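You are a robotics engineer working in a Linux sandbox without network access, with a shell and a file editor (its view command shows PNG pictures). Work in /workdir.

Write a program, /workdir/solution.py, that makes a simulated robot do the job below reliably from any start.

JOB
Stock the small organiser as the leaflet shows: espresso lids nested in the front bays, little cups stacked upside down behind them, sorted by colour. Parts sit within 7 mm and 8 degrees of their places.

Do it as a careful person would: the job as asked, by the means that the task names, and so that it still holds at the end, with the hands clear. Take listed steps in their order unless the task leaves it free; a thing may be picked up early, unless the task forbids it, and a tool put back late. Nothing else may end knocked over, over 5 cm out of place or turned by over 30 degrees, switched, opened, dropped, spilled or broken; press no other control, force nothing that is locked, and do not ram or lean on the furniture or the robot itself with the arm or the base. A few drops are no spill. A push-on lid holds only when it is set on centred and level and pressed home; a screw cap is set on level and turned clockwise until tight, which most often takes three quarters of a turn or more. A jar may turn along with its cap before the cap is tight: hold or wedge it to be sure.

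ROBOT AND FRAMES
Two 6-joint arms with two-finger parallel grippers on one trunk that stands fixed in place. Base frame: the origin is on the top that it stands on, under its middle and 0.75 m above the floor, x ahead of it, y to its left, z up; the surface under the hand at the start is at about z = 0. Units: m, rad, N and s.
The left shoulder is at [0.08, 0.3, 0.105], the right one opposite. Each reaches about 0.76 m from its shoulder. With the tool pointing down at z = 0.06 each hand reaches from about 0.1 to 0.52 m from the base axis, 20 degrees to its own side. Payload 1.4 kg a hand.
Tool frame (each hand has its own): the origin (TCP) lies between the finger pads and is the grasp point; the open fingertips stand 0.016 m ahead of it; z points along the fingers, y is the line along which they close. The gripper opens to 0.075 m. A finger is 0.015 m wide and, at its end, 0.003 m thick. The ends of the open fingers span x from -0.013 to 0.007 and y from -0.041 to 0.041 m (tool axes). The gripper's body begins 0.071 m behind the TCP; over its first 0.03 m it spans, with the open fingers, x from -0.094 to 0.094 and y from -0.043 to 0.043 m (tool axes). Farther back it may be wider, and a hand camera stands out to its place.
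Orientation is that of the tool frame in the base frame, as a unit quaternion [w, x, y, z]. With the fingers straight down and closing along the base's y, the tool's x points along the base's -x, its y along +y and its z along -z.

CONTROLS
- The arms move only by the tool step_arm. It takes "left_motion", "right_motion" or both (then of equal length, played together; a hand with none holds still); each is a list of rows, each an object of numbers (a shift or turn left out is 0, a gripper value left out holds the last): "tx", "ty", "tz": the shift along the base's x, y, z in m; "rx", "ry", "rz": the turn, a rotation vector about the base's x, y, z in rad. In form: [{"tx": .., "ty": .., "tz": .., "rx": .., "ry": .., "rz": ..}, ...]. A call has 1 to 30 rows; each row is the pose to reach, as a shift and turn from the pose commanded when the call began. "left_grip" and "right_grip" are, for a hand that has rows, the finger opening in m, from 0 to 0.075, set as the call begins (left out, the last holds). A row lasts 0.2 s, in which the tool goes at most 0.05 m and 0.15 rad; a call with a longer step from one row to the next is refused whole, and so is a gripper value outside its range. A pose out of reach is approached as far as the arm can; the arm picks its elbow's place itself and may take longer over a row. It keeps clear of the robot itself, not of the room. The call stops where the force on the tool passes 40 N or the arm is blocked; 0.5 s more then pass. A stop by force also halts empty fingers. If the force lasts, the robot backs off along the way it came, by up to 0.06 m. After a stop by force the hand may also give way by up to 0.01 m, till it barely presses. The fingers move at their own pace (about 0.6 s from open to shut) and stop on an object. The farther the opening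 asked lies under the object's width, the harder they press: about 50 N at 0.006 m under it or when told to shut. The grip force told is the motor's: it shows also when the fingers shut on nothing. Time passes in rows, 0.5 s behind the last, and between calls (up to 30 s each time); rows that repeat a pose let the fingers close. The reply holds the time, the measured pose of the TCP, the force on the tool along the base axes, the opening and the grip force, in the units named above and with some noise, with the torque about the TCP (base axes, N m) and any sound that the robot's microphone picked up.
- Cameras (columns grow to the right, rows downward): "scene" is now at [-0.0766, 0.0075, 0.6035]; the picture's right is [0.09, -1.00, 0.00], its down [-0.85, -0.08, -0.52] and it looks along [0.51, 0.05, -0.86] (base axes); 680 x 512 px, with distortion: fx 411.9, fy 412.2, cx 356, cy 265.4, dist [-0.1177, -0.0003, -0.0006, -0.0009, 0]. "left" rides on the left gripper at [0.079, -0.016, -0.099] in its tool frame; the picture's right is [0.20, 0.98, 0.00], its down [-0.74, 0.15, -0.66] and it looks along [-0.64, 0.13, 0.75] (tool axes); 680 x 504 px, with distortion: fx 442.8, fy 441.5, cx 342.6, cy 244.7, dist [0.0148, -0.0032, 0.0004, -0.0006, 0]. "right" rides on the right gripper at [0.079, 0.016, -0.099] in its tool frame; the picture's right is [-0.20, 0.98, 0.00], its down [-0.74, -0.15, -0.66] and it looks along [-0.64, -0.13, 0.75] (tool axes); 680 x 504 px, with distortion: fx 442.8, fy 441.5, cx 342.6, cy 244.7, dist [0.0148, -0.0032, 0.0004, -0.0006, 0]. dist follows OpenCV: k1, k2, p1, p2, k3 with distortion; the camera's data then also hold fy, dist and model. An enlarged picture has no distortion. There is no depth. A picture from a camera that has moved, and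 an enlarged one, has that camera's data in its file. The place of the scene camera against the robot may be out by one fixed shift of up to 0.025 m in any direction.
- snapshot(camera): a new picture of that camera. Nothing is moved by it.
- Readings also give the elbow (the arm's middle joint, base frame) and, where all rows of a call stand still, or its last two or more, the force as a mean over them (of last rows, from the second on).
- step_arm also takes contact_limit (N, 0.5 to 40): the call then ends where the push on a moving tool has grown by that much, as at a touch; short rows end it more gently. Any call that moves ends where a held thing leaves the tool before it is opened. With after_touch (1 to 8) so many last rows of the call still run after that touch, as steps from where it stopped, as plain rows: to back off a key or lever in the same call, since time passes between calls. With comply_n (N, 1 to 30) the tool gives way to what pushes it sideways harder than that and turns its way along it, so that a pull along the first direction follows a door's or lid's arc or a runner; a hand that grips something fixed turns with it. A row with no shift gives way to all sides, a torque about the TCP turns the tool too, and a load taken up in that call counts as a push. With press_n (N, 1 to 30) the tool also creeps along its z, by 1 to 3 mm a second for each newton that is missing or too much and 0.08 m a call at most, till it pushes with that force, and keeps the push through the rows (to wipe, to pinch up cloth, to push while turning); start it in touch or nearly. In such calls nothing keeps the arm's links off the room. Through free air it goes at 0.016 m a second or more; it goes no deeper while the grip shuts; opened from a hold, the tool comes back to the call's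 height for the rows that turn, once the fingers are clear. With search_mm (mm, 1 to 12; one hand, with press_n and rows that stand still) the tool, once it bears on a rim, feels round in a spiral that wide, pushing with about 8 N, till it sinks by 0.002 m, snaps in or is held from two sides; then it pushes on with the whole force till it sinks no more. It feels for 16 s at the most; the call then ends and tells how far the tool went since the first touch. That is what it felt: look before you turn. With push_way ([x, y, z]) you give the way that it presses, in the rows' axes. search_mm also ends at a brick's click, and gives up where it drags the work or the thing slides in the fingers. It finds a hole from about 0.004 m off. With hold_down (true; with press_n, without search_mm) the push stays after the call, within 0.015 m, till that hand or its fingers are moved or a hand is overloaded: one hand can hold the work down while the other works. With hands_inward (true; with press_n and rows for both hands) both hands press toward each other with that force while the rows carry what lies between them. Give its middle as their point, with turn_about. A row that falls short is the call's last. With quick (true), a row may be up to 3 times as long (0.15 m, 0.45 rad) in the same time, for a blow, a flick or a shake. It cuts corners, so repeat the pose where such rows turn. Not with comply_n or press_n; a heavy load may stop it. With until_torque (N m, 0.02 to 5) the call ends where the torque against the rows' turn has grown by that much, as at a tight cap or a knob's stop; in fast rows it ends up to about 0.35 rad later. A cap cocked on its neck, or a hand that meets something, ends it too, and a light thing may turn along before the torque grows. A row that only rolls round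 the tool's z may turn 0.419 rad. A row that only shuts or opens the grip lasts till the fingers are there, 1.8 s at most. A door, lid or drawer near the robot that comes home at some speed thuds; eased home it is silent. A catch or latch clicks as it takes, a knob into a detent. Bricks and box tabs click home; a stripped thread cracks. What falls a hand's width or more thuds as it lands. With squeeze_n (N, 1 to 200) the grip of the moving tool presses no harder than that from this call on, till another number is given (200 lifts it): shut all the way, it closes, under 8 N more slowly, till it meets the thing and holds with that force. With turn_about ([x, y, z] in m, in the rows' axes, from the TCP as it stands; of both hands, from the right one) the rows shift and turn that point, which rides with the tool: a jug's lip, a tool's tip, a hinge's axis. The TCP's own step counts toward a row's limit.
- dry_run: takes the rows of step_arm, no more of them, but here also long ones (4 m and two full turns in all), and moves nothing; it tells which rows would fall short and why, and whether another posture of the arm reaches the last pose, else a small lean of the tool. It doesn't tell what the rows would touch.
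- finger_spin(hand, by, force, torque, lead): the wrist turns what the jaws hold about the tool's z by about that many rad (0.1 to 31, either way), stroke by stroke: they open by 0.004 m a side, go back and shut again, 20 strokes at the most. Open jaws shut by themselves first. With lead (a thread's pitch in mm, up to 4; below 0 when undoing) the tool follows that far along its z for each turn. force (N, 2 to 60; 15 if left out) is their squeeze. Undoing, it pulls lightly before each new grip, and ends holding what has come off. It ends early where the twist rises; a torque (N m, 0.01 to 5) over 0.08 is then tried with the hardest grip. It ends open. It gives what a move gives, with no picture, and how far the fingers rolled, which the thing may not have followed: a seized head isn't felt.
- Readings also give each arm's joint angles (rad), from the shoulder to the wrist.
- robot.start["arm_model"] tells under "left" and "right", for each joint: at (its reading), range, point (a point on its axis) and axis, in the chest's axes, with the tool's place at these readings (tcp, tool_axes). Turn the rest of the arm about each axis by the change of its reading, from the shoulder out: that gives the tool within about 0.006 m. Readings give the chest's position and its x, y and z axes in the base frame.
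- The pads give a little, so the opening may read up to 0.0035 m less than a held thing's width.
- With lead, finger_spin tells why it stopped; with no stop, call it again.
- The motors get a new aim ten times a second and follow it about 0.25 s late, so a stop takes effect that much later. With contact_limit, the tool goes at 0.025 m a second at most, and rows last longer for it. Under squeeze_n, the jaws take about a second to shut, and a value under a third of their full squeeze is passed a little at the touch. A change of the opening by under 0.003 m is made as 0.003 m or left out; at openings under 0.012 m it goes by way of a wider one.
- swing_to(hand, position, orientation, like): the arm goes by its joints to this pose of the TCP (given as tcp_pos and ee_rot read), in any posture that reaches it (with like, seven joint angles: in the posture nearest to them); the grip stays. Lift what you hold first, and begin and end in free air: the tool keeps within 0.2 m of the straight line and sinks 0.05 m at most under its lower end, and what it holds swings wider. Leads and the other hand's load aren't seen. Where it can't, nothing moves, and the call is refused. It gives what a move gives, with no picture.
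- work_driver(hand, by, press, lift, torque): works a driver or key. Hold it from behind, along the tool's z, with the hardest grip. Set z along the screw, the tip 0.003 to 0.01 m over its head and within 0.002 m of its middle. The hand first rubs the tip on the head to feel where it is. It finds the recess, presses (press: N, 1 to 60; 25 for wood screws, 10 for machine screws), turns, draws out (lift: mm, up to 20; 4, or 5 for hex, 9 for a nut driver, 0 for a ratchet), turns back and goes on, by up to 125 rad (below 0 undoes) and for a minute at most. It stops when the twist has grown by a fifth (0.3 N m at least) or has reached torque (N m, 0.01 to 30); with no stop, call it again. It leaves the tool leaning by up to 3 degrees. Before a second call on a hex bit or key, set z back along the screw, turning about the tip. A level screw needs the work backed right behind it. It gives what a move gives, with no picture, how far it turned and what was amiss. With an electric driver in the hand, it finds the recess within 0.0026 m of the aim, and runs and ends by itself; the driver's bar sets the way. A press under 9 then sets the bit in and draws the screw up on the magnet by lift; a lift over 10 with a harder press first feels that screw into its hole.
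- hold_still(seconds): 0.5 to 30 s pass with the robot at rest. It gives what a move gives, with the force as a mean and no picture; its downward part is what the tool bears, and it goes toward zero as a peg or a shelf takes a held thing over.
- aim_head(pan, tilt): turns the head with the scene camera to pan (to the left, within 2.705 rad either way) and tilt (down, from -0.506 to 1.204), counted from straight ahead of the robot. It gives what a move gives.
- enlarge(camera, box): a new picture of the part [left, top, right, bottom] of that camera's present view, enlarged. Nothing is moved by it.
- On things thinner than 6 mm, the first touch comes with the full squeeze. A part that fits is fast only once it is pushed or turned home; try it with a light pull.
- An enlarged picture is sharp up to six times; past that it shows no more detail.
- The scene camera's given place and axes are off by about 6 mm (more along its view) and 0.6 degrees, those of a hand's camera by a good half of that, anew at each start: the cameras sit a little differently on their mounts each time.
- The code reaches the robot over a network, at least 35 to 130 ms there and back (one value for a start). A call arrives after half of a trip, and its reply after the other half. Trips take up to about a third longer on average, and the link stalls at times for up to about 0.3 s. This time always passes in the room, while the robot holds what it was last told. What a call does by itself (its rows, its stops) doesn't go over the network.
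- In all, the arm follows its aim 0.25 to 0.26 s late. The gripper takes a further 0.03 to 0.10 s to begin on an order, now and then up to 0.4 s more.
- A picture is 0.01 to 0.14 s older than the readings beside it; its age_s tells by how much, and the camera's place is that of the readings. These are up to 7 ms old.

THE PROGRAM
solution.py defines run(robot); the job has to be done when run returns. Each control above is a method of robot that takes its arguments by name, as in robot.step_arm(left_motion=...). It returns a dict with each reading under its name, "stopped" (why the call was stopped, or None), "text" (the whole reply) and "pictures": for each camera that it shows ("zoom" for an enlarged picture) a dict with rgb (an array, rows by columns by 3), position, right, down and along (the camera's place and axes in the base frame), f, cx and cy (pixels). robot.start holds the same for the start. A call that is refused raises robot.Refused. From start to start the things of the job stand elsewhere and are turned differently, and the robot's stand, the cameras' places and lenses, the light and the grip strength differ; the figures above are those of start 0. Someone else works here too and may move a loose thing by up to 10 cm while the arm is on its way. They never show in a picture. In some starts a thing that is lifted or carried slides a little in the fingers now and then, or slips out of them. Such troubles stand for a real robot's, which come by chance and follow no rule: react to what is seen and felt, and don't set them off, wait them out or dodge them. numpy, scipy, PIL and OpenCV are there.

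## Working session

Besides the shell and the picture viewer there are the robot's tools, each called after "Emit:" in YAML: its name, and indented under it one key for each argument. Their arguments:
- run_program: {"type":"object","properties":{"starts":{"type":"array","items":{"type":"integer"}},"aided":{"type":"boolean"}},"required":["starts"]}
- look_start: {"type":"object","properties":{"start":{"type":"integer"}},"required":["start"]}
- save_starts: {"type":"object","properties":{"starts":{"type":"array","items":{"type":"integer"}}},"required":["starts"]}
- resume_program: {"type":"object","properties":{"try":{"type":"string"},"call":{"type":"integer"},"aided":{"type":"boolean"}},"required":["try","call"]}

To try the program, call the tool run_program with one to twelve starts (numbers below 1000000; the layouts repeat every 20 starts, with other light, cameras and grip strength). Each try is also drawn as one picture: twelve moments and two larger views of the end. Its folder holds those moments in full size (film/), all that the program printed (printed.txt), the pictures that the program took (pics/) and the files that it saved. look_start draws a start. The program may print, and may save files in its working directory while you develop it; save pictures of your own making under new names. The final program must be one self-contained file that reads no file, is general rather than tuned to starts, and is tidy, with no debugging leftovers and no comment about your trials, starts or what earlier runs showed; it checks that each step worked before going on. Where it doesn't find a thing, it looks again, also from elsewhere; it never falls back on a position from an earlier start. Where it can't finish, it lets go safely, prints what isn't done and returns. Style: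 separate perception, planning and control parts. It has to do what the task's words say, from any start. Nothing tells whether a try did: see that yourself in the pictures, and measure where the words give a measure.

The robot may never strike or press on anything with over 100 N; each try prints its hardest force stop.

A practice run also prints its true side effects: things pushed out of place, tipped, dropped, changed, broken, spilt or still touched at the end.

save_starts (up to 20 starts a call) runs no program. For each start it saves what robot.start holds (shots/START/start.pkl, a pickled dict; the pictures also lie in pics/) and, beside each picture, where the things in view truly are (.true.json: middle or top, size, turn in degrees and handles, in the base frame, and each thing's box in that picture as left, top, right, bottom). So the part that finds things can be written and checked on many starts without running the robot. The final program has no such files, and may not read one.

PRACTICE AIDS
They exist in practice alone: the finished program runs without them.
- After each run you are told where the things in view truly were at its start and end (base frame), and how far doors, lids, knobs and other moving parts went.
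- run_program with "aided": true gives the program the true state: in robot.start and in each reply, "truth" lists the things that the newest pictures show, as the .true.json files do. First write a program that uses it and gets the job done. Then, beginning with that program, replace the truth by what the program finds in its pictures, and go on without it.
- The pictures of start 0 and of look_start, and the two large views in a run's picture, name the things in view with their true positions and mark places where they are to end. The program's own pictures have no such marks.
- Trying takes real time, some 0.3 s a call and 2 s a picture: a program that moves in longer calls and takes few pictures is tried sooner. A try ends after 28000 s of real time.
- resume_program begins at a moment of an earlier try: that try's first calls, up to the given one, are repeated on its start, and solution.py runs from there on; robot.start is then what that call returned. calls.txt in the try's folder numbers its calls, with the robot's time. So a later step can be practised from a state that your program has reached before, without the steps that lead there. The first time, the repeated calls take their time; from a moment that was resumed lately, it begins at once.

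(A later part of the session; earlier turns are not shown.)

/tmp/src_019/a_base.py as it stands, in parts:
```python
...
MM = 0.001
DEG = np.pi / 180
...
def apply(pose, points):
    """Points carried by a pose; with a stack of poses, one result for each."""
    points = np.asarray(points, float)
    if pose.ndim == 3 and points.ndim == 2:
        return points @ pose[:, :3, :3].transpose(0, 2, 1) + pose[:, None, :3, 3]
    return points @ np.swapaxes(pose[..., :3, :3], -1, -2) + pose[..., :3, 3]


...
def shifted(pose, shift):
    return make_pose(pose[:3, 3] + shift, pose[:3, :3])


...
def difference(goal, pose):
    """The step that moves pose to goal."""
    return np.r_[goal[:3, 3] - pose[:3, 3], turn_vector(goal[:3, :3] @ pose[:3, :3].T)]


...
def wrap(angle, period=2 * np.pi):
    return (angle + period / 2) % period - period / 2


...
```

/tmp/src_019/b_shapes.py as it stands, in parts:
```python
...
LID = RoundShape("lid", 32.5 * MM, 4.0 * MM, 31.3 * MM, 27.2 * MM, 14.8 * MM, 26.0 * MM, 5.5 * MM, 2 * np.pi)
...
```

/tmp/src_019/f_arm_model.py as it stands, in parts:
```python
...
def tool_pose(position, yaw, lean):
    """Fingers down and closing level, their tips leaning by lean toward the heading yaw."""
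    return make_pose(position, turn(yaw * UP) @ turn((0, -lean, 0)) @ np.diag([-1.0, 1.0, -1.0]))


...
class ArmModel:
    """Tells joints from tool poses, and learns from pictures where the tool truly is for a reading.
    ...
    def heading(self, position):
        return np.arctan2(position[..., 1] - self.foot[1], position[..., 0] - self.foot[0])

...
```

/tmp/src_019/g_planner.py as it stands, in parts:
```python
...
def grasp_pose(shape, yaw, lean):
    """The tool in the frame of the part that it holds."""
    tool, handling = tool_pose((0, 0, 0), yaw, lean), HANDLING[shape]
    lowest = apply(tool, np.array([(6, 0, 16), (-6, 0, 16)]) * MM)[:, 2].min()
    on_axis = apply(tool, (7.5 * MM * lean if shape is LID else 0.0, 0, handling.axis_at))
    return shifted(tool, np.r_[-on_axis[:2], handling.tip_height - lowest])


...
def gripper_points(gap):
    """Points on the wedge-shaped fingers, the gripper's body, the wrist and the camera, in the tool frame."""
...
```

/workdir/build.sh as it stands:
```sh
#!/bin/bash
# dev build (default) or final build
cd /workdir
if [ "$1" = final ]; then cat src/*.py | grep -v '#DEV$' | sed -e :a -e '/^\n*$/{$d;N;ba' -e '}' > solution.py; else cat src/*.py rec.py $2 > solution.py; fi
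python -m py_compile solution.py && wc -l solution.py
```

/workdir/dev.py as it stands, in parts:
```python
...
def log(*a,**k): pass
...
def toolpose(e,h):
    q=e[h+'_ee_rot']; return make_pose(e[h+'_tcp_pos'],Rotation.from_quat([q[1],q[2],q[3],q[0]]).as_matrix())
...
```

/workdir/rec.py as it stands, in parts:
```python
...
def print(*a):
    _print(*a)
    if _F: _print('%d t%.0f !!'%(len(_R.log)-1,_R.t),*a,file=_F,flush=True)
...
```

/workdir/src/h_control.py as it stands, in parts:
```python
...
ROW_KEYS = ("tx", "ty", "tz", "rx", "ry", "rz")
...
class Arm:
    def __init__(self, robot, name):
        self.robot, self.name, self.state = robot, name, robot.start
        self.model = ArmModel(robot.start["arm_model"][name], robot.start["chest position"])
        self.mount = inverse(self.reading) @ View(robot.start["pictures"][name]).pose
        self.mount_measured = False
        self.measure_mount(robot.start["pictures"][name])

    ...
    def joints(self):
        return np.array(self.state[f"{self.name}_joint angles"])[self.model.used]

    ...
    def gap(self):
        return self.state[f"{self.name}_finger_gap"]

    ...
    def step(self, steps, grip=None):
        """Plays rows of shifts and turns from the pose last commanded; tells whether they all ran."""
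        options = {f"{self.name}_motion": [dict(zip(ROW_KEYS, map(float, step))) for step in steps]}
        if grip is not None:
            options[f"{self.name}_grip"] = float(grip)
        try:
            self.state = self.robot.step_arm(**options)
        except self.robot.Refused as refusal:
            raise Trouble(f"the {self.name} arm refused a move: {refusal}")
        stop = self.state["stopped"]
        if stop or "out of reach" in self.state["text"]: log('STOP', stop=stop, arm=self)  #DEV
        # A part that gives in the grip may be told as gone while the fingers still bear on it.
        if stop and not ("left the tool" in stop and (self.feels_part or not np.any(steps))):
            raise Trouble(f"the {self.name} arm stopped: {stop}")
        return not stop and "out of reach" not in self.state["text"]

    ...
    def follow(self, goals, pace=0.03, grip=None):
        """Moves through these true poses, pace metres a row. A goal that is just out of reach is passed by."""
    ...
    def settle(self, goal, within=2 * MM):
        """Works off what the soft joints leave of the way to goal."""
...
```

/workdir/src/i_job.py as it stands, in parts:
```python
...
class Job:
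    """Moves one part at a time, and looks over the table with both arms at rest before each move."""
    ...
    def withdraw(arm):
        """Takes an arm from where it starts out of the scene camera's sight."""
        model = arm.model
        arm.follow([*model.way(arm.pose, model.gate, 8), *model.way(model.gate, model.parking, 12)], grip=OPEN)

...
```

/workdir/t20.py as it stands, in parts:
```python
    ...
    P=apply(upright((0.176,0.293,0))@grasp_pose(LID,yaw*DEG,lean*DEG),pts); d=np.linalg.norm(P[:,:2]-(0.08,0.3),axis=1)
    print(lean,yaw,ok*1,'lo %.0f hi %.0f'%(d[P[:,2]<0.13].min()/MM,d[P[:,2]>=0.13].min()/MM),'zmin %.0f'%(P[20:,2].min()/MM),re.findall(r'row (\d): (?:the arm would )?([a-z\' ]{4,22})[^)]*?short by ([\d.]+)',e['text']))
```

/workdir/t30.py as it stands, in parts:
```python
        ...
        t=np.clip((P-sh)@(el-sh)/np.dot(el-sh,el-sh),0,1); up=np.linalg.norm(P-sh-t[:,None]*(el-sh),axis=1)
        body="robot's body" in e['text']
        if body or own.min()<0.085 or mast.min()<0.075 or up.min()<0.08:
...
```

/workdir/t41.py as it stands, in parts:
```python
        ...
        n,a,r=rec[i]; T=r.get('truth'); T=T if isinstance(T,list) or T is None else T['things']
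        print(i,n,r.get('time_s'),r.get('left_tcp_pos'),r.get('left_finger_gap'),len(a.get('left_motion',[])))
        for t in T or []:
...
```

```bash
cd /workdir; export OMP_NUM_THREADS=1; cat > t45.py <<'E'
from dev import *
import re
# all replies that mention the robot's body or reach
for f in sorted(glob.glob('runs/01[2-9]_*/log.pkl')):
    rec=pickle.load(open(f,'rb')); st=rec[0][2]
    for k,(n,a,r) in enumerate(rec):
        t=r.get('text','')
        if n=='step_arm' and ("robot's body" in t or 'out of reach' in t):
            h='left' if 'left_motion' in a else 'right'
            m=ArmModel(st['arm_model'][h],st['chest position'])
            T=toolpose(r,h); pts=apply(T,gripper_points(r[h+'_finger_gap'])); d=np.linalg.norm(pts[:,:2]-m.foot,axis=1); i=np.argmin(d)
            s=[x for x in re.split(r'\n',t) if 'reach' in x or 'body' in x]
            yaw=np.arctan2(-T[0,1],T[1,1]); 
            print(f[5:16],k,h[0],(T[:3,3]/MM).round(),'r%.0f'%(np.linalg.norm(T[:2,3]-m.foot)/MM),'relyaw %.0f lean %.0f'%(wrap(yaw-m.heading(T[:3,3]))/DEG,np.arcsin(T[:3,2]@(np.cos(yaw),np.sin(yaw),0))/DEG),'min %.0f'%(d[i]/MM),(gripper_points(r[h+'_finger_gap'])[i]/MM).round(),'z%.0f'%(pts[i,2]/MM),np.array(r[h+'_joint angles'])[m.used],re.sub('.*out of reach','',s[0])[:110])
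print(m.limits, m.points, m.rest)
E
python t45.py | cut -c1-250 | head -60
```

```text
014_start0/ 317 r [ 92. 118. 112.] r419 relyaw -72 lean 19 min 350 [ -44.  -60. -200.] z313 [1.52 0.52 1.21 1.3  1.89 1.28] , approached as far as the arm can: row 8 (row 8: the arm would meet the other arm; short by 0.023 m and 0.0 r
014_start0/ 318 r [ 92. 118. 112.] r419 relyaw -72 lean 19 min 350 [ -44.  -60. -200.] z313 [1.52 0.52 1.21 1.3  1.89 1.28] , approached as far as the arm can: row 1 (row 1: the arm would meet the other arm; short by 0.026 m and 0.017
014_start0/ 319 r [ 92. 118. 112.] r419 relyaw -72 lean 19 min 350 [ -44.  -60. -200.] z313 [1.52 0.52 1.21 1.3  1.89 1.28] , approached as far as the arm can: row 1 (row 1: the arm would meet the other arm; short by 0.026 m and 0.017
014_start0/ 320 r [ 92. 118. 112.] r419 relyaw -72 lean 19 min 350 [ -44.  -60. -200.] z313 [1.52 0.52 1.21 1.3  1.89 1.28] , approached as far as the arm can: row 1 (row 1: the arm would meet the other arm; short by 0.026 m and 0.017
014_start21 402 l [176. 288.  69.] r116 relyaw -64 lean -9 min 65 [  62.  -34. -116.] z192 [ 0.54 -0.42  2.41  1.24  1.7  -0.67] , approached as far as the arm can: row 2 (row 2: the arm would meet the robot's body; short by 0.025 m and 0.
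014_start21 403 l [176. 288.  69.] r116 relyaw -64 lean -9 min 65 [  62.  -34. -116.] z191 [ 0.54 -0.42  2.41  1.24  1.71 -0.67] , approached as far as the arm can: row 1 (row 1: the arm would meet the robot's body; short by 0.028 m and 0.
014_start21 404 l [176. 288.  69.] r116 relyaw -64 lean -9 min 65 [  62.  -34. -116.] z191 [ 0.54 -0.42  2.41  1.24  1.71 -0.67] , approached as far as the arm can: row 1 (row 1: the arm would meet the robot's body; short by 0.028 m and 0.
014_start21 405 l [176. 288.  69.] r116 relyaw -64 lean -9 min 65 [  62.  -34. -116.] z191 [ 0.54 -0.42  2.41  1.24  1.71 -0.67] , approached as far as the arm can: row 1 (row 1: the arm would meet the robot's body; short by 0.027 m and 0.
014_start21 411 l [174. 289.  80.] r114 relyaw -64 lean -9 min 63 [  62.  -34. -116.] z202 [ 0.54 -0.44  2.38  1.29  1.7  -0.67] , approached as far as the arm can: row 1 (row 1: the arm would meet the robot's body; short by 0.011 m and 0.
014_start21 412 l [174. 289.  78.] r115 relyaw -65 lean -9 min 64 [  62.  -34. -116.] z200 [ 0.54 -0.44  2.39  1.28  1.71 -0.67] , approached as far as the arm can: row 1 (row 1: the arm would meet the robot's body; short by 0.018 m and 0.
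014_start21 413 l [174. 289.  78.] r114 relyaw -64 lean -9 min 64 [  62.  -34. -116.] z201 [ 0.54 -0.44  2.39  1.28  1.7  -0.67] , approached as far as the arm can: row 1 (row 1: the arm would meet the robot's body; short by 0.019 m and 0.
014_start21 414 l [174. 289.  78.] r114 relyaw -64 lean -9 min 64 [  62.  -34. -116.] z201 [ 0.54 -0.44  2.39  1.28  1.7  -0.67] , approached as far as the arm can: row 1 (row 1: the arm would meet the robot's body; short by 0.018 m and 0.
014_start21 421 l [170. 292.  87.] r111 relyaw 65 lean -8 min 62 [  7.  62. -58.] z145 [-0.33 -0.45  2.35  1.33  1.48  0.71] , approached as far as the arm can: row 1 (row 1: the arm would meet the robot's body; short by 0.023 m and 0.
014_start21 422 l [171. 292.  87.] r111 relyaw 65 lean -8 min 62 [  7.  62. -58.] z145 [-0.33 -0.45  2.35  1.33  1.48  0.71] , approached as far as the arm can: row 1 (row 1: the arm would meet the robot's body; short by 0.025 m and 0.
014_start21 423 l [171. 292.  87.] r111 relyaw 65 lean -8 min 62 [  7.  62. -58.] z145 [-0.33 -0.45  2.35  1.33  1.48  0.71] , approached as far as the arm can: row 1 (row 1: the arm would meet the robot's body; short by 0.025 m and 0.
014_start21 424 l [171. 292.  87.] r111 relyaw 65 lean -8 min 62 [  7.  62. -58.] z145 [-0.33 -0.45  2.35  1.33  1.48  0.71] , approached as far as the arm can: row 1 (row 1: the arm would meet the robot's body; short by 0.026 m and 0.
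014_start21 431 l [175. 288.  74.] r115 relyaw -64 lean -8 min 63 [  62.  -34. -116.] z196 [ 0.54 -0.44  2.4   1.26  1.71 -0.66] , approached as far as the arm can: row 1 (row 1: the arm would meet the robot's body; short by 0.005 m and 0.
014_start21 432 l [174. 289.  75.] r115 relyaw -64 lean -8 min 62 [  62.  -34. -116.] z196 [ 0.54 -0.44  2.4   1.26  1.71 -0.66] , approached as far as the arm can: row 1 (row 1: the arm would meet the robot's body; short by 0.017 m and 0.
014_start21 433 l [174. 289.  75.] r115 relyaw -64 lean -8 min 62 [  62.  -34. -116.] z196 [ 0.54 -0.44  2.4   1.26  1.71 -0.66] , approached as far as the arm can: row 1 (row 1: the arm would meet the robot's body; short by 0.017 m and 0.
014_start21 434 l [174. 289.  75.] r115 relyaw -64 lean -8 min 62 [  62.  -34. -116.] z196 [ 0.54 -0.44  2.4   1.26  1.71 -0.66] , approached as far as the arm can: row 1 (row 1: the arm would meet the robot's body; short by 0.016 m and 0.
014_start21 446 l [172. 298.  46.] r112 relyaw 61 lean -8 min 65 [  62.   34. -116.] z169 [-0.37 -0.38  2.48  1.15  1.48  0.68] , approached as far as the arm can: row 2 (row 2: the arm would meet the robot's body; short by 0.027 m and 0.
014_start21 453 l [176. 288.  68.] r116 relyaw -64 lean -9 min 64 [  62.  -34. -116.] z190 [ 0.54 -0.42  2.42  1.23  1.71 -0.66] , approached as far as the arm can: row 2 (row 2: the arm would meet the robot's body; short by 0.025 m and 0.
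014_start21 454 l [176. 287.  66.] r117 relyaw -63 lean -9 min 64 [  62.  -34. -116.] z188 [ 0.55 -0.42  2.43  1.22  1.71 -0.66] , approached as far as the arm can: row 1 (row 1: the arm would meet the robot's body; short by 0.023 m and 0.
014_start21 455 l [176. 287.  66.] r117 relyaw -63 lean -9 min 64 [  62.  -34. -116.] z188 [ 0.55 -0.42  2.43  1.22  1.71 -0.66] , approached as far as the arm can: row 1 (row 1: the arm would meet the robot's body; short by 0.025 m and 0.
014_start21 456 l [176. 287.  66.] r117 relyaw -63 lean -9 min 64 [  62.  -34. -116.] z188 [ 0.55 -0.42  2.43  1.22  1.71 -0.66] , approached as far as the arm can: row 1 (row 1: the arm would meet the robot's body; short by 0.024 m and 0.
014_start21 463 l [172. 294.  82.] r112 relyaw 63 lean -7 min 64 [  7.  62. -58.] z140 [-0.34 -0.43  2.37  1.31  1.48  0.71] , approached as far as the arm can: row 1 (row 1: the arm would meet the robot's body; short by 0.016 m and 0.
014_start21 464 l [172. 294.  82.] r112 relyaw 63 lean -7 min 64 [  7.  62. -58.] z140 [-0.34 -0.43  2.37  1.3   1.48  0.71] , approached as far as the arm can: row 1 (row 1: the arm would meet the robot's body; short by 0.022 m and 0.
014_start21 465 l [172. 294.  82.] r112 relyaw 63 lean -7 min 64 [  7.  62. -58.] z140 [-0.34 -0.43  2.37  1.3   1.48  0.71] , approached as far as the arm can: row 1 (row 1: the arm would meet the robot's body; short by 0.022 m and 0.
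014_start21 466 l [172. 294.  81.] r112 relyaw 63 lean -7 min 64 [  7.  62. -58.] z139 [-0.34 -0.43  2.37  1.3   1.48  0.71] , approached as far as the arm can: row 1 (row 1: the arm would meet the robot's body; short by 0.023 m and 0.
017_start42 166 l [ 342. -111.  169.] r498 relyaw 14 lean 25 min 351 [ 102.   34. -120.] z235 [0.99 0.91 0.33 1.49 1.71 0.24] , approached as far as the arm can: row 5 (row 5: joint 4 at its end (1 is at the shoulder); short by 0.005 m 
017_start42 167 l [ 344. -111.  166.] r500 relyaw 14 lean 25 min 353 [ 102.   34. -120.] z233 [0.99 0.92 0.32 1.49 1.71 0.24] , approached as far as the arm can: row 1 (row 1: joint 4 at its end (1 is at the shoulder); short by 0.008 m 
017_start42 168 l [ 349. -114.  157.] r505 relyaw 14 lean 25 min 359 [ 102.   34. -120.] z224 [0.99 0.95 0.29 1.49 1.71 0.23] , approached as far as the arm can: row 2 (row 2: joint 4 at its end (1 is at the shoulder); short by 0.011 m 
017_start42 169 l [ 351. -116.  157.] r507 relyaw 14 lean 25 min 360 [ 102.   34. -120.] z223 [0.99 0.96 0.27 1.49 1.71 0.23] , approached as far as the arm can: row 1 (row 1: the arm can't take that pose from this posture; short by 0.0
017_start43 57 r [366. 103. 147.] r507 relyaw -32 lean 23 min 369 [ 102.  -34. -120.] z214 [0.93 0.9  0.43 1.43 1.73 0.55] , approached as far as the arm can: row 6 (row 6: joint 4 at its end (1 is at the shoulder); short by 0.005 m 
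017_start45 303 l [148. 210.  71.] r126 relyaw 92 lean -1 min 65 [-14.  62. -58.] z129 [ 0.43 -0.55  2.44  1.26  1.55  1.25] , approached as far as the arm can: row 1 (row 1: the arm would meet the robot's body; short by 0.004 m and 0.
017_start45 304 l [148. 210.  71.] r126 relyaw 92 lean -1 min 65 [-14.  62. -58.] z129 [ 0.43 -0.55  2.44  1.26  1.55  1.25] , approached as far as the arm can: row 1 (row 1: the arm would meet the robot's body; short by 0.016 m and 0.
017_start45 305 l [148. 210.  71.] r126 relyaw 92 lean -1 min 65 [-14.  62. -58.] z129 [ 0.43 -0.55  2.44  1.26  1.55  1.25] , approached as far as the arm can: row 1 (row 1: the arm would meet the robot's body; short by 0.017 m and 0.
017_start45 306 l [148. 210.  71.] r126 relyaw 92 lean -1 min 65 [-14.  62. -58.] z129 [ 0.43 -0.55  2.44  1.26  1.55  1.25] , approached as far as the arm can: row 1 (row 1: the arm would meet the robot's body; short by 0.017 m and 0.
017_start45 314 l [145. 204.  64.] r128 relyaw 105 lean 9 min 63 [-35.  62. -58.] z127 [ 0.71 -0.58  2.46  1.29  1.72  1.71] , approached as far as the arm can: row 2 (row 2: the arm would meet the robot's body; short by 0.01 m and 0.0
017_start45 315 l [145. 204.  64.] r128 relyaw 106 lean 9 min 63 [-35.  62. -58.] z127 [ 0.71 -0.58  2.46  1.29  1.72  1.71] , approached as far as the arm can: row 1 (row 1: the arm would meet the robot's body; short by 0.015 m and 0.
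017_start45 316 l [145. 204.  64.] r128 relyaw 106 lean 9 min 63 [-35.  62. -58.] z127 [ 0.71 -0.58  2.46  1.29  1.72  1.71] , approached as far as the arm can: row 1 (row 1: the arm would meet the robot's body; short by 0.015 m and 0.
017_start45 317 l [145. 204.  64.] r128 relyaw 105 lean 9 min 63 [-35.  62. -58.] z127 [ 0.71 -0.58  2.46  1.29  1.72  1.71] , approached as far as the arm can: row 1 (row 1: the arm would meet the robot's body; short by 0.015 m and 0.
017_start46 151 l [ 296. -102.  173.] r466 relyaw 7 lean 19 min 327 [ 102.   34. -120.] z252 [1.03 0.8  0.49 1.52 1.58 0.12] , approached as far as the arm can: row 5 (row 5: joint 4 at its end (1 is at the shoulder); short by 0.015 m 
017_start46 152 l [ 300. -107.  170.] r473 relyaw 7 lean 20 min 333 [ 102.   34. -120.] z247 [1.03 0.83 0.46 1.51 1.58 0.12] , approached as far as the arm can: row 1 (row 1: joint 4 at its end (1 is at the shoulder); short by 0.008 m 
017_start46 153 l [ 302. -110.  168.] r477 relyaw 7 lean 20 min 337 [ 102.   34. -120.] z244 [1.03 0.84 0.44 1.51 1.58 0.12] , approached as far as the arm can: row 1 (row 1: joint 4 at its end (1 is at the shoulder); short by 0.007 m 
017_start46 154 l [ 304. -113.  166.] r479 relyaw 7 lean 20 min 339 [ 102.   34. -120.] z242 [1.03 0.85 0.43 1.51 1.58 0.11] , approached as far as the arm can: row 1 (row 1: joint 4 at its end (1 is at the shoulder); short by 0.011 m 
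017_start47 424 l [138. 103.  66.] r211 relyaw -108 lean -24 min 147 [-55. -56. -58.] z98 [ 1.71 -0.14  2.33  1.07  1.98 -1.34] , approached as far as the arm can: row 17 (row 17: the arm would meet the robot's body; short by 0.003 m and 
017_start47 425 l [138. 103.  66.] r211 relyaw -107 lean -24 min 147 [-55. -56. -58.] z98 [ 1.71 -0.14  2.33  1.07  1.98 -1.34] , approached as far as the arm can: row 1 (row 1: the arm would meet the robot's body; short by 0.01 m and 0.1
017_start47 426 l [137. 103.  66.] r211 relyaw -108 lean -24 min 147 [-55. -56. -58.] z98 [ 1.72 -0.14  2.33  1.07  1.98 -1.34] , approached as far as the arm can: row 1 (row 1: the arm would meet the robot's body; short by 0.011 m and 0.
017_start47 427 l [137. 103.  66.] r211 relyaw -108 lean -24 min 147 [-55. -56. -58.] z98 [ 1.72 -0.14  2.33  1.07  1.98 -1.34] , approached as far as the arm can: row 1 (row 1: the arm would meet the robot's body; short by 0.014 m and 0.
017_start47 434 l [116.  92. 100.] r216 relyaw -94 lean -19 min 150 [  7. -56. -71.] z162 [ 1.77 -0.21  2.21  1.15  1.93 -1.15] , approached as far as the arm can: row 11 (row 11: the arm would meet the robot's body; short by 0.006 m and 
017_start47 435 l [116.  92. 100.] r216 relyaw -94 lean -19 min 151 [  7. -56. -71.] z162 [ 1.77 -0.21  2.21  1.15  1.93 -1.15] , approached as far as the arm can: row 1 (row 1: the arm would meet the robot's body; short by 0.009 m and 0.
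017_start47 436 l [116.  92. 100.] r216 relyaw -94 lean -19 min 150 [  7. -56. -71.] z162 [ 1.77 -0.21  2.21  1.15  1.93 -1.15] , approached as far as the arm can: row 1 (row 1: the arm would meet the robot's body; short by 0.008 m and 0.
017_start47 437 l [116.  92. 100.] r216 relyaw -94 lean -19 min 150 [  7. -56. -71.] z162 [ 1.77 -0.21  2.21  1.15  1.93 -1.15] , approached as far as the arm can: row 1 (row 1: the arm would meet the robot's body; short by 0.008 m and 0.
017_start52 405 l [195. 198.  46.] r169 relyaw 10 lean 15 min 37 [ 102.   34. -120.] z135 [ 0.66 -0.46  2.48  0.86  1.63  0.17] , approached as far as the arm can: row 11 (row 11: the arm would meet the robot's body; short by 0.005 m and 
017_start52 406 l [195. 198.  46.] r169 relyaw 10 lean 15 min 37 [ 102.   34. -120.] z135 [ 0.66 -0.46  2.48  0.86  1.63  0.17] , approached as far as the arm can: row 1 (row 1: the arm would meet the robot's body; short by 0.011 m and 0.
017_start52 407 l [195. 198.  46.] r169 relyaw 10 lean 15 min 37 [ 102.   34. -120.] z135 [ 0.66 -0.46  2.48  0.86  1.63  0.17] , approached as far as the arm can: row 1 (row 1: the arm would meet the robot's body; short by 0.01 m and 0.1
017_start52 408 l [195. 198.  46.] r169 relyaw 10 lean 15 min 37 [ 102.   34. -120.] z135 [ 0.66 -0.46  2.48  0.86  1.63  0.17] , approached as far as the arm can: row 1 (row 1: the arm would meet the robot's body; short by 0.01 m and 0.1
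018_start68 95 l [289. 106. 156.] r300 relyaw 89 lean 27 min 247 [ -44.   60. -200.] z355 [0.82 0.14 1.54 1.52 2.03 1.69] , approached as far as the arm can: row 10 (row 10: joint 4 at its end (1 is at the shoulder); short by 0.009 
018_start68 96 l [285.  96. 154.] r304 relyaw 90 lean 27 min 252 [ -44.   60. -200.] z354 [0.85 0.17 1.52 1.53 2.03 1.7 ] , approached as far as the arm can: row 1 (row 1: joint 4 at its end (1 is at the shoulder); short by 0.013 m 
```

```bash
cd /workdir; export OMP_NUM_THREADS=1; python t45.py | grep -A30 019_start61 | cut -c1-260 | awk 'NR%3==1' | head -12; python t45.py | tail -14; cat > /tmp/x_dry.py <<'E'


def _run(robot):
    import re
    arm=Arm(robot,'left'); m=arm.model; res={}
    start=tool_pose(np.r_[m.foot,0]+(0.25,0,0.08),0,0)
    arm.follow([start]); arm.settle(start)
    first=True
    for z in (0,25*MM):
      for lean in (-40,-35,-30,-20,-10,0,10,17):
        o=[]
        for ry in (0,20,40,60,75,90,105,118):
            g=grasp_pose(LID,ry*DEG,lean*DEG); cur=arm.reading
            poses=[shifted(g,np.r_[m.foot,0]+(0.25,0,0.08))]+[shifted(g,np.r_[m.foot,z]+(r,0,0)) for r in np.arange(0.21,0.069,-0.005)]
            r=robot.dry_run(left_motion=[dict(zip(ROW_KEYS,map(float,difference(p,cur)))) for p in poses])
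            if first: print(r.keys(), r['text'][:900]); first=False
            k=re.search(r'row (\d+)',r['text']); res[z,lean,ry]=r['text']
            o.append('%4d%s'%(210-5*(int(k.group(1))-3),'b' if "body" in r['text'][:400] else 'j') if k else '   - ')
        print(z,lean,*o)
    _pk.dump(res,open('dry.pkl','wb'))
E
./build.sh dev /tmp/x_dry.py
```

```text
019_start61 643 l [169. 287.  36.] r110 relyaw -27 lean -28 min 61 [ 94. -34. -97.] z163 [ 0.39  0.09  2.31  1.21  1.71 -0.15] , approached as far as the arm can: row 3 (row 3: the arm would meet the robot's body; short by 0.009 m and 0.
019_start61 646 l [169. 287.  36.] r110 relyaw -27 lean -28 min 61 [ 94. -34. -97.] z163 [ 0.39  0.09  2.31  1.21  1.71 -0.15] , approached as far as the arm can: row 1 (row 1: the arm would meet the robot's body; short by 0.004 m and 0.
019_start61 660 l [170. 286.  32.] r110 relyaw -27 lean -29 min 63 [ 94. -34. -97.] z160 [ 0.39  0.11  2.31  1.2   1.71 -0.15] , approached as far as the arm can: row 1 (row 1: the arm would meet the robot's body; short by 0.003 m and 0.
019_start61 674 l [168. 287.  28.] r109 relyaw -17 lean -29 min 70 [ 94. -34. -97.] z157 [ 0.3   0.14  2.3   1.2   1.67 -0.07] , approached as far as the arm can: row 1 (row 1: the arm would meet the robot's body; short by 0.003 m and 0.
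019_start61 684 l [170. 288.  54.] r110 relyaw -64 lean -19 min 59 [ 102.  -34. -120.] z199 [ 0.66 -0.24  2.44  1.21  1.79 -0.53] , approached as far as the arm can: row 2 (row 2: the arm would meet the robot's body; short by 0.006 m and 0.
019_start61 687 l [169. 288.  52.] r110 relyaw -64 lean -19 min 58 [ 102.  -34. -120.] z197 [ 0.66 -0.24  2.44  1.21  1.79 -0.53] , approached as far as the arm can: row 1 (row 1: the arm would meet the robot's body; short by 0.007 m and 0.
019_start61 697 l [169. 284.  76.] r110 relyaw -66 lean -19 min 60 [ 102.  -34. -120.] z221 [ 0.72 -0.29  2.37  1.31  1.8  -0.54] , approached as far as the arm can: row 1 (row 1: the arm would meet the robot's body; short by 0.016 m and 0.
019_start61 707 l [166. 273.  72.] r109 relyaw -71 lean -29 min 60 [ 102.  -34. -120.] z225 [ 0.94 -0.14  2.38  1.33  1.88 -0.47] , approached as far as the arm can: row 1 (row 1: the arm would meet the robot's body; short by 0.029 m and 0.
019_start61 719 l [169. 287.  30.] r109 relyaw -27 lean -29 min 64 [ 94. -34. -97.] z159 [ 0.4   0.12  2.31  1.2   1.71 -0.15] , approached as far as the arm can: row 3 (row 3: the arm would meet the robot's body; short by 0.003 m and 0.
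019_start61 722 l [169. 287.  31.] r109 relyaw -27 lean -29 min 63 [ 94. -34. -97.] z159 [ 0.4   0.12  2.31  1.2   1.71 -0.14] , approached as far as the arm can: row 1 (row 1: the arm would meet the robot's body; short by 0.004 m and 0.
 [-1.54  2.06]
 [ 0.03  3.11]
019_start61 721 l [169. 287.  31.] r109 relyaw -27 lean -29 min 63 [ 94. -34. -97.] z159 [ 0.4   0.12  2.31  1.2   1.71 -0.14] , approached as far as the arm can: row 1 (row 1: the arm would meet the robot's body; short by 0.004 m and 0.
019_start61 722 l [169. 287.  31.] r109 relyaw -27 lean -29 min 63 [ 94. -34. -97.] z159 [ 0.4   0.12  2.31  1.2   1.71 -0.14] , approached as far as the arm can: row 1 (row 1: the arm would meet the robot's body; short by 0.004 m and 0.
019_start61 723 l [169. 287.  30.] r109 relyaw -27 lean -29 min 63 [ 94. -34. -97.] z159 [ 0.4   0.12  2.31  1.2   1.71 -0.14] , approached as far as the arm can: row 1 (row 1: the arm would meet the robot's body; short by 0.004 m and 0.
[[-2.58  3.02]
 [-1.54  2.06]
 [ 0.03  3.05]
 [-1.54  1.54]
 [ 0.03  3.11]
 [-2.06  2.06]] [[0.06 0.3  0.06]
 [0.08 0.3  0.1 ]
 [0.19 0.27 0.34]
 [0.44 0.22 0.36]
 [0.47 0.21 0.29]
 [0.44 0.22 0.25]] [0.21 0.45 1.29 1.42 1.56 0.21]
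1936 solution.py
```

Emit:
run_program:
  starts: [1]
  aided: true

```text
start 1: the program ran to its end; ended at 12 s after 131 calls; force stops 0; side effects: organiser is still touched; picture: runs/020_start1/film.png
truly, at the start (base frame, m): small organiser middle [0.282, 0.025, 0.033], turned -90.0 degrees; little paper cup middle [0.397, -0.138, 0.031], turned -115.0 degrees; little paper cup middle [0.387, 0.283, 0.031], turned -45.0 degrees; little paper cup middle [0.392, 0.187, 0.031], turned -65.0 degrees; little paper cup middle [0.391, -0.23, 0.031], turned 4.0 degrees; espresso lid middle [0.177, -0.14, 0.008], turned -70.0 degrees; espresso lid middle [0.282, -0.23, 0.008], turned 33.0 degrees; espresso lid middle [0.289, 0.283, 0.008], turned 116.0 degrees; espresso lid middle [0.187, 0.189, 0.008], turned -164.0 degrees; espresso lid middle [0.295, 0.189, 0.008], turned -130.0 degrees; espresso lid middle [0.176, 0.293, 0.008], turned -56.0 degrees; espresso lid middle [0.299, -0.138, 0.008], turned 36.0 degrees; paper cup middle [0.34, -0.42, 0.065], turned -70.0 degrees; paper cup middle [0.476, 0.387, 0.157], turned 157.0 degrees; paper cup middle [0.476, 0.387, 0.173], turned 112.0 degrees; cup lid middle [0.296, 0.387, 0.041], turned 120.0 degrees
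truly, at the end (base frame, m): small organiser middle [0.282, 0.025, 0.033], turned -90.0 degrees; little paper cup middle [0.397, -0.138, 0.031], turned -115.0 degrees; little paper cup middle [0.42, 0.264, 0.031], turned -47.0 degrees; little paper cup middle [0.392, 0.187, 0.031], turned -65.0 degrees; little paper cup middle [0.391, -0.23, 0.031], turned 4.0 degrees; espresso lid middle [0.177, -0.14, 0.008], turned -70.0 degrees; espresso lid middle [0.282, -0.23, 0.008], turned 33.0 degrees; espresso lid middle [0.289, 0.283, 0.008], turned 116.0 degrees; espresso lid middle [0.187, 0.189, 0.008], turned -164.0 degrees; espresso lid middle [0.295, 0.189, 0.008], turned -130.0 degrees; espresso lid middle [0.176, 0.293, 0.008], turned -56.0 degrees; espresso lid middle [0.299, -0.138, 0.008], turned 36.0 degrees; cup lid middle [0.292, 0.405, 0.041], turned 118.0 degrees; cup lid middle [0.292, 0.405, 0.035], turned 28.0 degrees; paper cup middle [0.34, -0.42, 0.065], turned -70.0 degrees; cup organiser middle [0.383, 0.474, 0.068], turned -92.0 degrees
dict_keys(['stopped', 'text', 'left hand would fall short', 'truth', 'pictures']) left hand would fall short: row 1, 2, 28, 29, 30 (row 1: joint 4 at its end (1 is at the shoulder); short by 0.008 m and 0.297 rad; no clear posture reaches the last pose from here; it does with the tool turned by [-0.122, 0.175, 0.14] rad about the base axes)
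0 -40  220j  220j  220j  220j  105b  120b  135b  140b
0 -35  220j  220j  220j  220j  105b  120b  135b  140b
0 -30  220j  220j  220j   95b  105b  120b  135b  145b
0 -20  130b  105b   85b  100b  105b  120b  140b  155b
0 -10  150b  120b  100b  100b  110b  125b  140b  160b
0 0  170b  140b  110b  105b  120b  130b  140b  155b
0 10  195b  155b  115b  120b  130b  135b  135b  145b
0 17  205b  165b  110b  125b  135b  135b  140b  150b
0.025 -40  220j  220j  220j  220j  100b  120b  140b  155b
0.025 -35  220j  220j  220j  220j  100b  120b  140b  155b
0.025 -30  220j  220j  220j   90b  100b  115b  140b  160b
0.025 -20  120b  105b   80b   90b  105b  125b  140b  165b
0.025 -10  145b  115b   85b  100b  120b  135b  140b  160b
0.025 0  165b  130b   90b  120b  135b  140b  145b  155b
0.025 10  190b  150b  110b  135b  140b  145b  145b  155b
0.025 17  205b  165b  120b  140b  145b  145b  145b  155b
```

```bash
cd /workdir; cat > /tmp/x_dry.py <<'E'


def _run(robot):
    import re
    arm=Arm(robot,'left'); m=arm.model; res={}
    Job.withdraw(arm)
    for z in (0,25*MM,70*MM):
      for lean in (-35,-30,-20,-10,0,10,20,30):
        o=[]
        for ry in (-110,-90,-70,-50,-30,-10,10,20,30,40,50,70,90,110):
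            g=grasp_pose(LID,ry*DEG,lean*DEG); cur=arm.reading; r0=0.165+max(lean+20,0)*0.002
            rs=r0-0.004*np.arange(29)
            poses=[shifted(tool_pose((0,0,0),0,0),np.r_[m.foot,0]+(0.25,0,0.08))]+[shifted(g,np.r_[m.foot,z]+(r,0,0)) for r in rs]
            r=robot.dry_run(left_motion=[dict(zip(ROW_KEYS,map(float,difference(p,cur)))) for p in poses])
            short=r.get('left hand would fall short'); res[z,lean,ry]=(rs,r['text'],short)
            k=re.search(r'row (\d+)',r['text'])
            o.append('%4d%s'%(1000*(r0-0.004*(int(k.group(1))-3)),'b' if "body" in r['text'][:400] else 'j') if k else '   - ')
        print(z,'%3d'%lean,*o)
    _pk.dump(res,open('dry.pkl','wb'))
E
./build.sh dev /tmp/x_dry.py
```

```text
1935 solution.py
```

Emit:
run_program:
  starts: [1]
  aided: true

```text
start 1: the program ran to its end; ended at 26 s after 338 calls; force stops 0; side effects: none; picture: runs/021_start1/film.png
truly, at the start (base frame, m): small organiser middle [0.282, 0.025, 0.033], turned -90.0 degrees; little paper cup middle [0.397, -0.138, 0.031], turned -115.0 degrees; little paper cup middle [0.387, 0.283, 0.031], turned -45.0 degrees; little paper cup middle [0.392, 0.187, 0.031], turned -65.0 degrees; little paper cup middle [0.391, -0.23, 0.031], turned 4.0 degrees; espresso lid middle [0.177, -0.14, 0.008], turned -70.0 degrees; espresso lid middle [0.282, -0.23, 0.008], turned 33.0 degrees; espresso lid middle [0.289, 0.283, 0.008], turned 116.0 degrees; espresso lid middle [0.187, 0.189, 0.008], turned -164.0 degrees; espresso lid middle [0.295, 0.189, 0.008], turned -130.0 degrees; espresso lid middle [0.176, 0.293, 0.008], turned -56.0 degrees; espresso lid middle [0.299, -0.138, 0.008], turned 36.0 degrees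; paper cup middle [0.34, -0.42, 0.065], turned -70.0 degrees; paper cup middle [0.476, 0.387, 0.157], turned 157.0 degrees; paper cup middle [0.476, 0.387, 0.173], turned 112.0 degrees; cup lid middle [0.296, 0.387, 0.041], turned 120.0 degrees
truly, at the end (base frame, m): small organiser middle [0.282, 0.025, 0.033], turned -90.0 degrees; little paper cup middle [0.397, -0.138, 0.031], turned -115.0 degrees; little paper cup middle [0.387, 0.283, 0.031], turned -45.0 degrees; little paper cup middle [0.392, 0.187, 0.031], turned -65.0 degrees; little paper cup middle [0.391, -0.23, 0.031], turned 4.0 degrees; espresso lid middle [0.177, -0.14, 0.008], turned -70.0 degrees; espresso lid middle [0.282, -0.23, 0.008], turned 33.0 degrees; espresso lid middle [0.289, 0.283, 0.008], turned 116.0 degrees; espresso lid middle [0.187, 0.189, 0.008], turned -164.0 degrees; espresso lid middle [0.295, 0.189, 0.008], turned -130.0 degrees; espresso lid middle [0.176, 0.293, 0.008], turned -56.0 degrees; espresso lid middle [0.299, -0.138, 0.008], turned 36.0 degrees; paper cup middle [0.34, -0.42, 0.065], turned -70.0 degrees; cup lid middle [0.296, 0.387, 0.041], turned 120.0 degrees; cup lid middle [0.296, 0.387, 0.035], turned 30.0 degrees; cup lid middle [0.215, -0.325, 0.009], turned 10.0 degrees
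0 -35  137b  109b  101b  101b   97b   93b   81b   73b   65b   61b   69b   85b  105b  133b
0 -30  141b  109b  101b  109b  105b  101b   89b   81b   69b   61b   69b   85b  113b  137b
0 -20  141b  117b  101b  117b  125b  125b  105b   89b   77b   69b   73b  101b  121b  137b
0 -10  137b  121b  112b  117b  141b  145b  125b  105b   84b   77b   89b  112b  125b  137b
0   0  137b  125b  121b  121b  157b  165b  145b  125b  105b    -   105b  125b  129b  137b
0  10  137b  129b  125b    -   169b  189b  169b  141b  117b    -   117b  129b  129b  137b
0  20  137b    -     -     -   177b  201b  185b  153b    -     -     -     -     -   137b
0  30  269j    -     -     -   169b  205b  193b  173b  157b    -     -     -     -   269j
0.025 -35  141b  117b   93b   93b   89b   85b   73b   61b   61b   69b   77b   89b  117b  137b
0.025 -30  141b  121b   97b   97b   93b   93b   81b   69b   61b   69b   77b   97b  121b  137b
0.025 -20  137b  125b  109b  105b  113b  113b   97b   81b   65b   69b   81b  109b  125b  141b
0.025 -10  137b  129b  121b  109b  133b  137b  112b   93b    -    80b   93b  117b  129b  141b
0.025   0  141b  129b  129b  109b  149b  161b  133b  105b    -    97b  109b  125b  133b  141b
0.025  10  141b  133b  133b  121b  165b  181b  157b  129b    -     -   121b  133b  133b  141b
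0.025  20    -     -   137b    -   177b  201b  181b  149b    -     -     -   137b    -   137b
0.025  30  269j    -     -     -   185b  217b  197b  161b    -     -     -     -     -   269j
0.07 -35  129b  117b  101b   93b   81b  169j  169j   69b   81b   89b   93b  101b  113b  133b
0.07 -30  129b  117b  101b   93b   81b   81b   65b   69b   81b   89b   93b  105b  113b  133b
0.07 -20  129b  117b  105b   93b   89b   93b   69b   69b   81b   89b   97b  109b  113b  129b
0.07 -10  129b  117b  109b   97b   97b  105b   77b    -    80b   93b  100b  112b  117b  129b
0.07   0  129b  117b  117b  105b  109b  125b    -     -     -    97b  105b  117b  117b  129b
0.07  10  125b  117b  121b    -   133b  153b  117b    -     -     -     -   121b  117b  125b
0.07  20    -     -     -     -   149b  181b  145b    -     -     -     -     -     -     - 
0.07  30  269j    -     -     -   165b  205b  177b    -     -     -     -     -     -   269j
```

```bash
cd /workdir; export OMP_NUM_THREADS=1; cat > t46.py <<'E'
from dev import *
import re
res=pickle.load(open('runs/021_start1/dry.pkl','rb')); st=pickle.load(open('runs/021_start1/log.pkl','rb'))[0][2]
m=ArmModel(st['arm_model']['left'],st['chest position'])
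B=[];F=[];K=[]
for (z,lean,ry),(rs,t,s) in res.items():
    g=grasp_pose(LID,ry*DEG,lean*DEG); k=re.search(r'row (\d+)',t)
    if k and 'body' in t[:400]: B.append(shifted(g,np.r_[m.foot,z]+(rs[0]-0.004*(int(k.group(1))-2.5),0,0))); K.append((z,lean,ry))
    elif not k: F.append(shifted(g,np.r_[m.foot,z]+(rs[-1],0,0)))
B=np.array(B);F=np.array(F)
def cur(P,pts):
    p=apply(P,pts); return np.hypot(np.linalg.norm(p[...,:2]-m.foot,axis=2),0.6*np.maximum(p[...,2]-0.14,0)).min(1)/MM
pts=gripper_points(0.075); one=pts[(pts[:,0]<0.04)|(pts[:,1]<=0.002)]
for name,p in (('sym',pts),('one',one)):
    d=cur(B,p); print(name,np.percentile(d,[0,5,25,50,75,95,100]),np.percentile(cur(F,p),[0,25,50]))
def pts_of(v):
    c=v[1:5];a=v[5:9];w=v[9:13];c2=v[13:17]
    return np.array([c,a,a*(1,-1,1,1),w,w*(1,-1,1,1),c2])
def dist(P,v):
    S=pts_of(v); p=apply(P,S[:,:3]*MM)
    return (np.hypot(np.linalg.norm(p[...,:2]-m.foot,axis=2),np.maximum(p[...,2]-v[0]*MM,0))/MM-S[:,3]).min(1)
v0=np.array([140,95,-16,-105,65,0,60,-70,62,-70,30,-75,65,60,-10,-110,60.])
r=least_squares(lambda v: np.r_[dist(B,v),np.minimum(dist(F,v),0),(v-v0)/20],v0,loss='soft_l1',f_scale=2)
print(r.x[0],'\n',pts_of(r.x)); d=dist(B,r.x); print(np.percentile(d,[0,5,25,50,75,95,100]),np.percentile(dist(F,r.x),[0,25,50]))
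for i in np.argsort(-np.abs(d))[:10]: print(K[i],d[i].round())
E
python t46.py
```

```text
sym [ 3.05 17.98 45.01 56.53 62.56 69.26 75.59] [12.06 39.85 64.99]
one [25.45 37.55 50.43 57.43 62.99 69.26 75.59] [30.53 58.4  65.54]
103.54897419740809 
 [[  85.02  -24.64  -60.23   61.31]
 [ -16.17   26.21  -47.49  100.92]
 [ -16.17  -26.21  -47.49  100.92]
 [ -52.5    40.72  -56.69   88.22]
 [ -52.5   -40.72  -56.69   88.22]
 [  89.71  -19.94 -109.74   73.98]]
[-16.03  -9.69  -2.79   0.06   2.98  10.09  23.5 ] [-11.45   6.01  12.65]
(0, 30, 30) 24.0
(0.07, -30, -10) 21.0
(0.07, -35, 40) 16.0
(0, -20, 50) -16.0
(0.07, -20, -10) 16.0
(0, -10, 40) -15.0
(0.07, -35, -30) 15.0
(0.07, -35, 30) 15.0
(0.025, -20, 40) -14.0
(0, -20, 40) -14.0
```

```bash
cd /workdir; cat t6.py; cat t32.py; cat t40.py | head -40
```

```text
from dev import *
exec(open('rec.py').read())
import time
def bigorg(T):
    # true clutter of the big organiser etc. from the truth list
    lid=[t for t in T if t['name']=='cup lid' and t['centre'][1]>0.2][0]['centre']
    cups=[t for t in T if t['name']=='paper cup']
    def dist(p):
        x=p[...,0]-(lid[0]-0.056); y=p[...,1]-(lid[1]-0.056); z=p[...,2]
        d=np.maximum.reduce([-x,-y,z-np.interp(x,(0,0.18),(0.054,0.136))])
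        for t in T:
            if t['name'] in('paper cup','cup lid'):
                d=np.minimum(d,np.maximum.reduce([np.hypot(p[...,0]-t['centre'][0],p[...,1]-t['centre'][1])-t['size'][0]/2,z-t['foot_top_z'][1],t['foot_top_z'][0]-z]))
        return d.min(-1)
    return dist
for d in sorted(glob.glob('runs/008_*')):
    if len(sys.argv)>1 and d.split('start')[1] not in sys.argv[1:]: continue
    r=Replay.__new__(Replay)
    r.rec=pickle.load(open(d+'/log.pkl','rb')); r.start=r.rec[0][2]; r.k=4
    t=Table(); s=Surveyor(r,t); s._close_up=lambda w:w; s._check_stack=lambda *a:0; s.survey()
    T=r.rec[6][2]['truth']; T=T if isinstance(T,list) else T['things']
    o=[x for x in T if x['name']=='small organiser'][0]; shift=np.r_[np.array(o['centre'][:2])-t.organiser[:2,3],0]
    dist=bigorg(json.load(open(glob.glob('/workdir/shots/%d/**/*scene*.true.json'%(int(d.split('start')[1])%20),recursive=True)[0]))['things'])
    models={h:Arm(r,h).model for h in HANDS}
    print(d,[(p[:2,3]/MM).round() for _,p in t.things()[:2]]); n=0
    for bay in LEAFLET:
        while t.lacking(bay):
            t0=time.time(); P=Planner(t,models,[]); m=P.next_move(bay); dt=time.time()-t0
            if m is None: print('   NO MOVE',bay); break
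            G=m.part.pose@m.grasp; Q=m.target.pose@m.grasp
            yaw=lambda G: np.arctan2(-G[0,1],G[1,1])/DEG
            pts=gripper_points(HANDLING[bay.shape].opened); n+=1
            load=apply(inverse(m.grasp),m.part.shape.hull())
            t.loose.remove(m.part)
            rt=P.route(m.hand,shifted(G,HOVER*UP),m.target.look_from(Q) if m.target.bay else shifted(Q,HOVER*UP),np.vstack([gripper_points(0.06),load]))
            print('  %-30s %-5s lean %2.0f yaw %4.0f -> %4.0f %s cost %5.1f | known %3.0f %3.0f clut %3.0f %3.0f true %3.0f %3.0f | z %3.0f rt %3.0f %3.0f | %.1fs'%(m.part,m.hand,np.arccos(-G[2,2])/DEG,yaw(G),yaw(Q),'BAY        ' if m.target.bay else '(%3.0f,%5.0f)'%tuple(Q[:2,3]/MM),m.cost,
              P.room.to_known(apply(G,pts))/MM,P.room.to_known(apply(Q,gripper_points(HANDLING[bay.shape].opened_in_bay)),None,m.target.bay)/MM,P.room.to_clutter(apply(G,pts)[None])[0]/MM,P.room.to_clutter(apply(Q,pts)[None])[0]/MM,dist(apply(G,pts)+shift)/MM,dist(apply(G@STANDOFF,pts)+shift)/MM,
              np.array(rt)[:,2,3].max()/MM,P.room.to_known(apply(np.array(rt),np.vstack([pts,load]))).min()/MM,dist(apply(np.array(rt),np.vstack([pts,load]))+shift).min()/MM,dt))
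            if m.target.bay: t.stocked[bay].append(Part(bay.shape,bay.colour,t.next_seat(bay)))
            else: t.loose.append(Part(m.part.shape,m.part.colour,m.target.pose))
            if n>30: break
# replays a run with the program that made it, and dumps the inputs of some perception calls
import sys,pickle,glob,os
src=open(sys.argv[1]).read(); os.makedirs('/tmp/rp',exist_ok=True)
for d in sys.argv[2:]:
    G={'__name__':'__main__'}; exec(src,G)
    class Replay:
        class Refused(Exception): pass
        def __init__(s,d):
            s.rec=pickle.load(open(f'/workdir/runs/{d}/log.pkl','rb')); s.start=s.rec[0][2]; s.k=0
        def __getattr__(s,n):
            def g(**a):
                s.k+=1
                if s.k>=len(s.rec) or s.rec[s.k][0]!=n: raise SystemExit('end of log %d'%s.k)
                return s.rec[s.k][2]
            return g
    r=Replay(d); out=[]; _sh=G['Arm'].see_held; _mb=G['measure_in_bay']
    def sh(self,view,part,in_hand):
        op=view.open.copy(); res=_sh(self,view,part,in_hand)
        out.append(('held',r.k,self.name,view.pose,op,self.pose,self.gap,part.shape.name,part.colour,in_hand,res)); return res
    def mb(view,part,anyhow=False):
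        k=max(i for i in range(r.k+1) if r.rec[i][0]=='enlarge' and np.array_equal(np.asarray(r.rec[i][2]['pictures']['zoom']['rgb'][:9],np.float32),view.rgb[:9]))
        res=_mb(view,part,anyhow); out.append(('bay',k,view.pose,part.shape.name,part.colour,part.pose,anyhow,res and res.pose)); return res
    np=G['np']; G['Arm'].see_held=sh; G['measure_in_bay']=mb; G['Rec'].save=lambda s:0; os.chdir('/tmp/rp')
    try: G['run'](r)
    except SystemExit as e: print(e)
    pickle.dump(out,open(f'/workdir/runs/{d}/aux.pkl','wb')); print(d,len(out),r.k,flush=True)
from dev import *
np.set_printoptions(precision=1)
SH={'lid':LID,'cup':CUP}
class A(Arm):
    pose=None; gap=None
    def __init__(s): pass
n=0
for d in sorted(glob.glob('runs/018_*'))[int(sys.argv[1])::2]:
    rec=pickle.load(open(d+'/log.pkl','rb')); AA=[a for a in pickle.load(open(d+'/aux.pkl','rb')) if a[0]=='held']
    for _,k,h,vp,op,tool,gap,sh,col,ih,res in AA:
        shape=SH[sh]
        inbay=(tool@ih)[2,3]<(0.03 if shape is LID else 0.055) and 0.2<(tool@ih)[0,3] and abs((tool@ih)[1,3]-0.025)<0.08
        v=View(rec[k][2]['pictures'][h],vp); v.open=op; a=A(); a.pose=tool; a.gap=gap; part=Part(shape,col,None)
        if inbay:
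            t=a.held_turn(v,part,ih)
            if t is None or abs(t)>3*DEG: print(d[-2:],k,col,sh,'in bay turn',t and round(t/DEG))
            continue
        r0=a.see_held(v,part,ih); n+=1
        if res is None or r0 is None: print(d[-2:],k,col,sh,'old',res is not None,'new',r0 is not None,'gap %.1f'%(gap/MM)); continue
        e=mmdeg(difference(tool@r0,tool@res))
        if np.linalg.norm(e[:3])>1.5 or abs(e[5])>3: print(d[-2:],k,col,sh,'new-old',e,'new-prior',mmdeg(difference(tool@r0,tool@ih)))
print(n)
```

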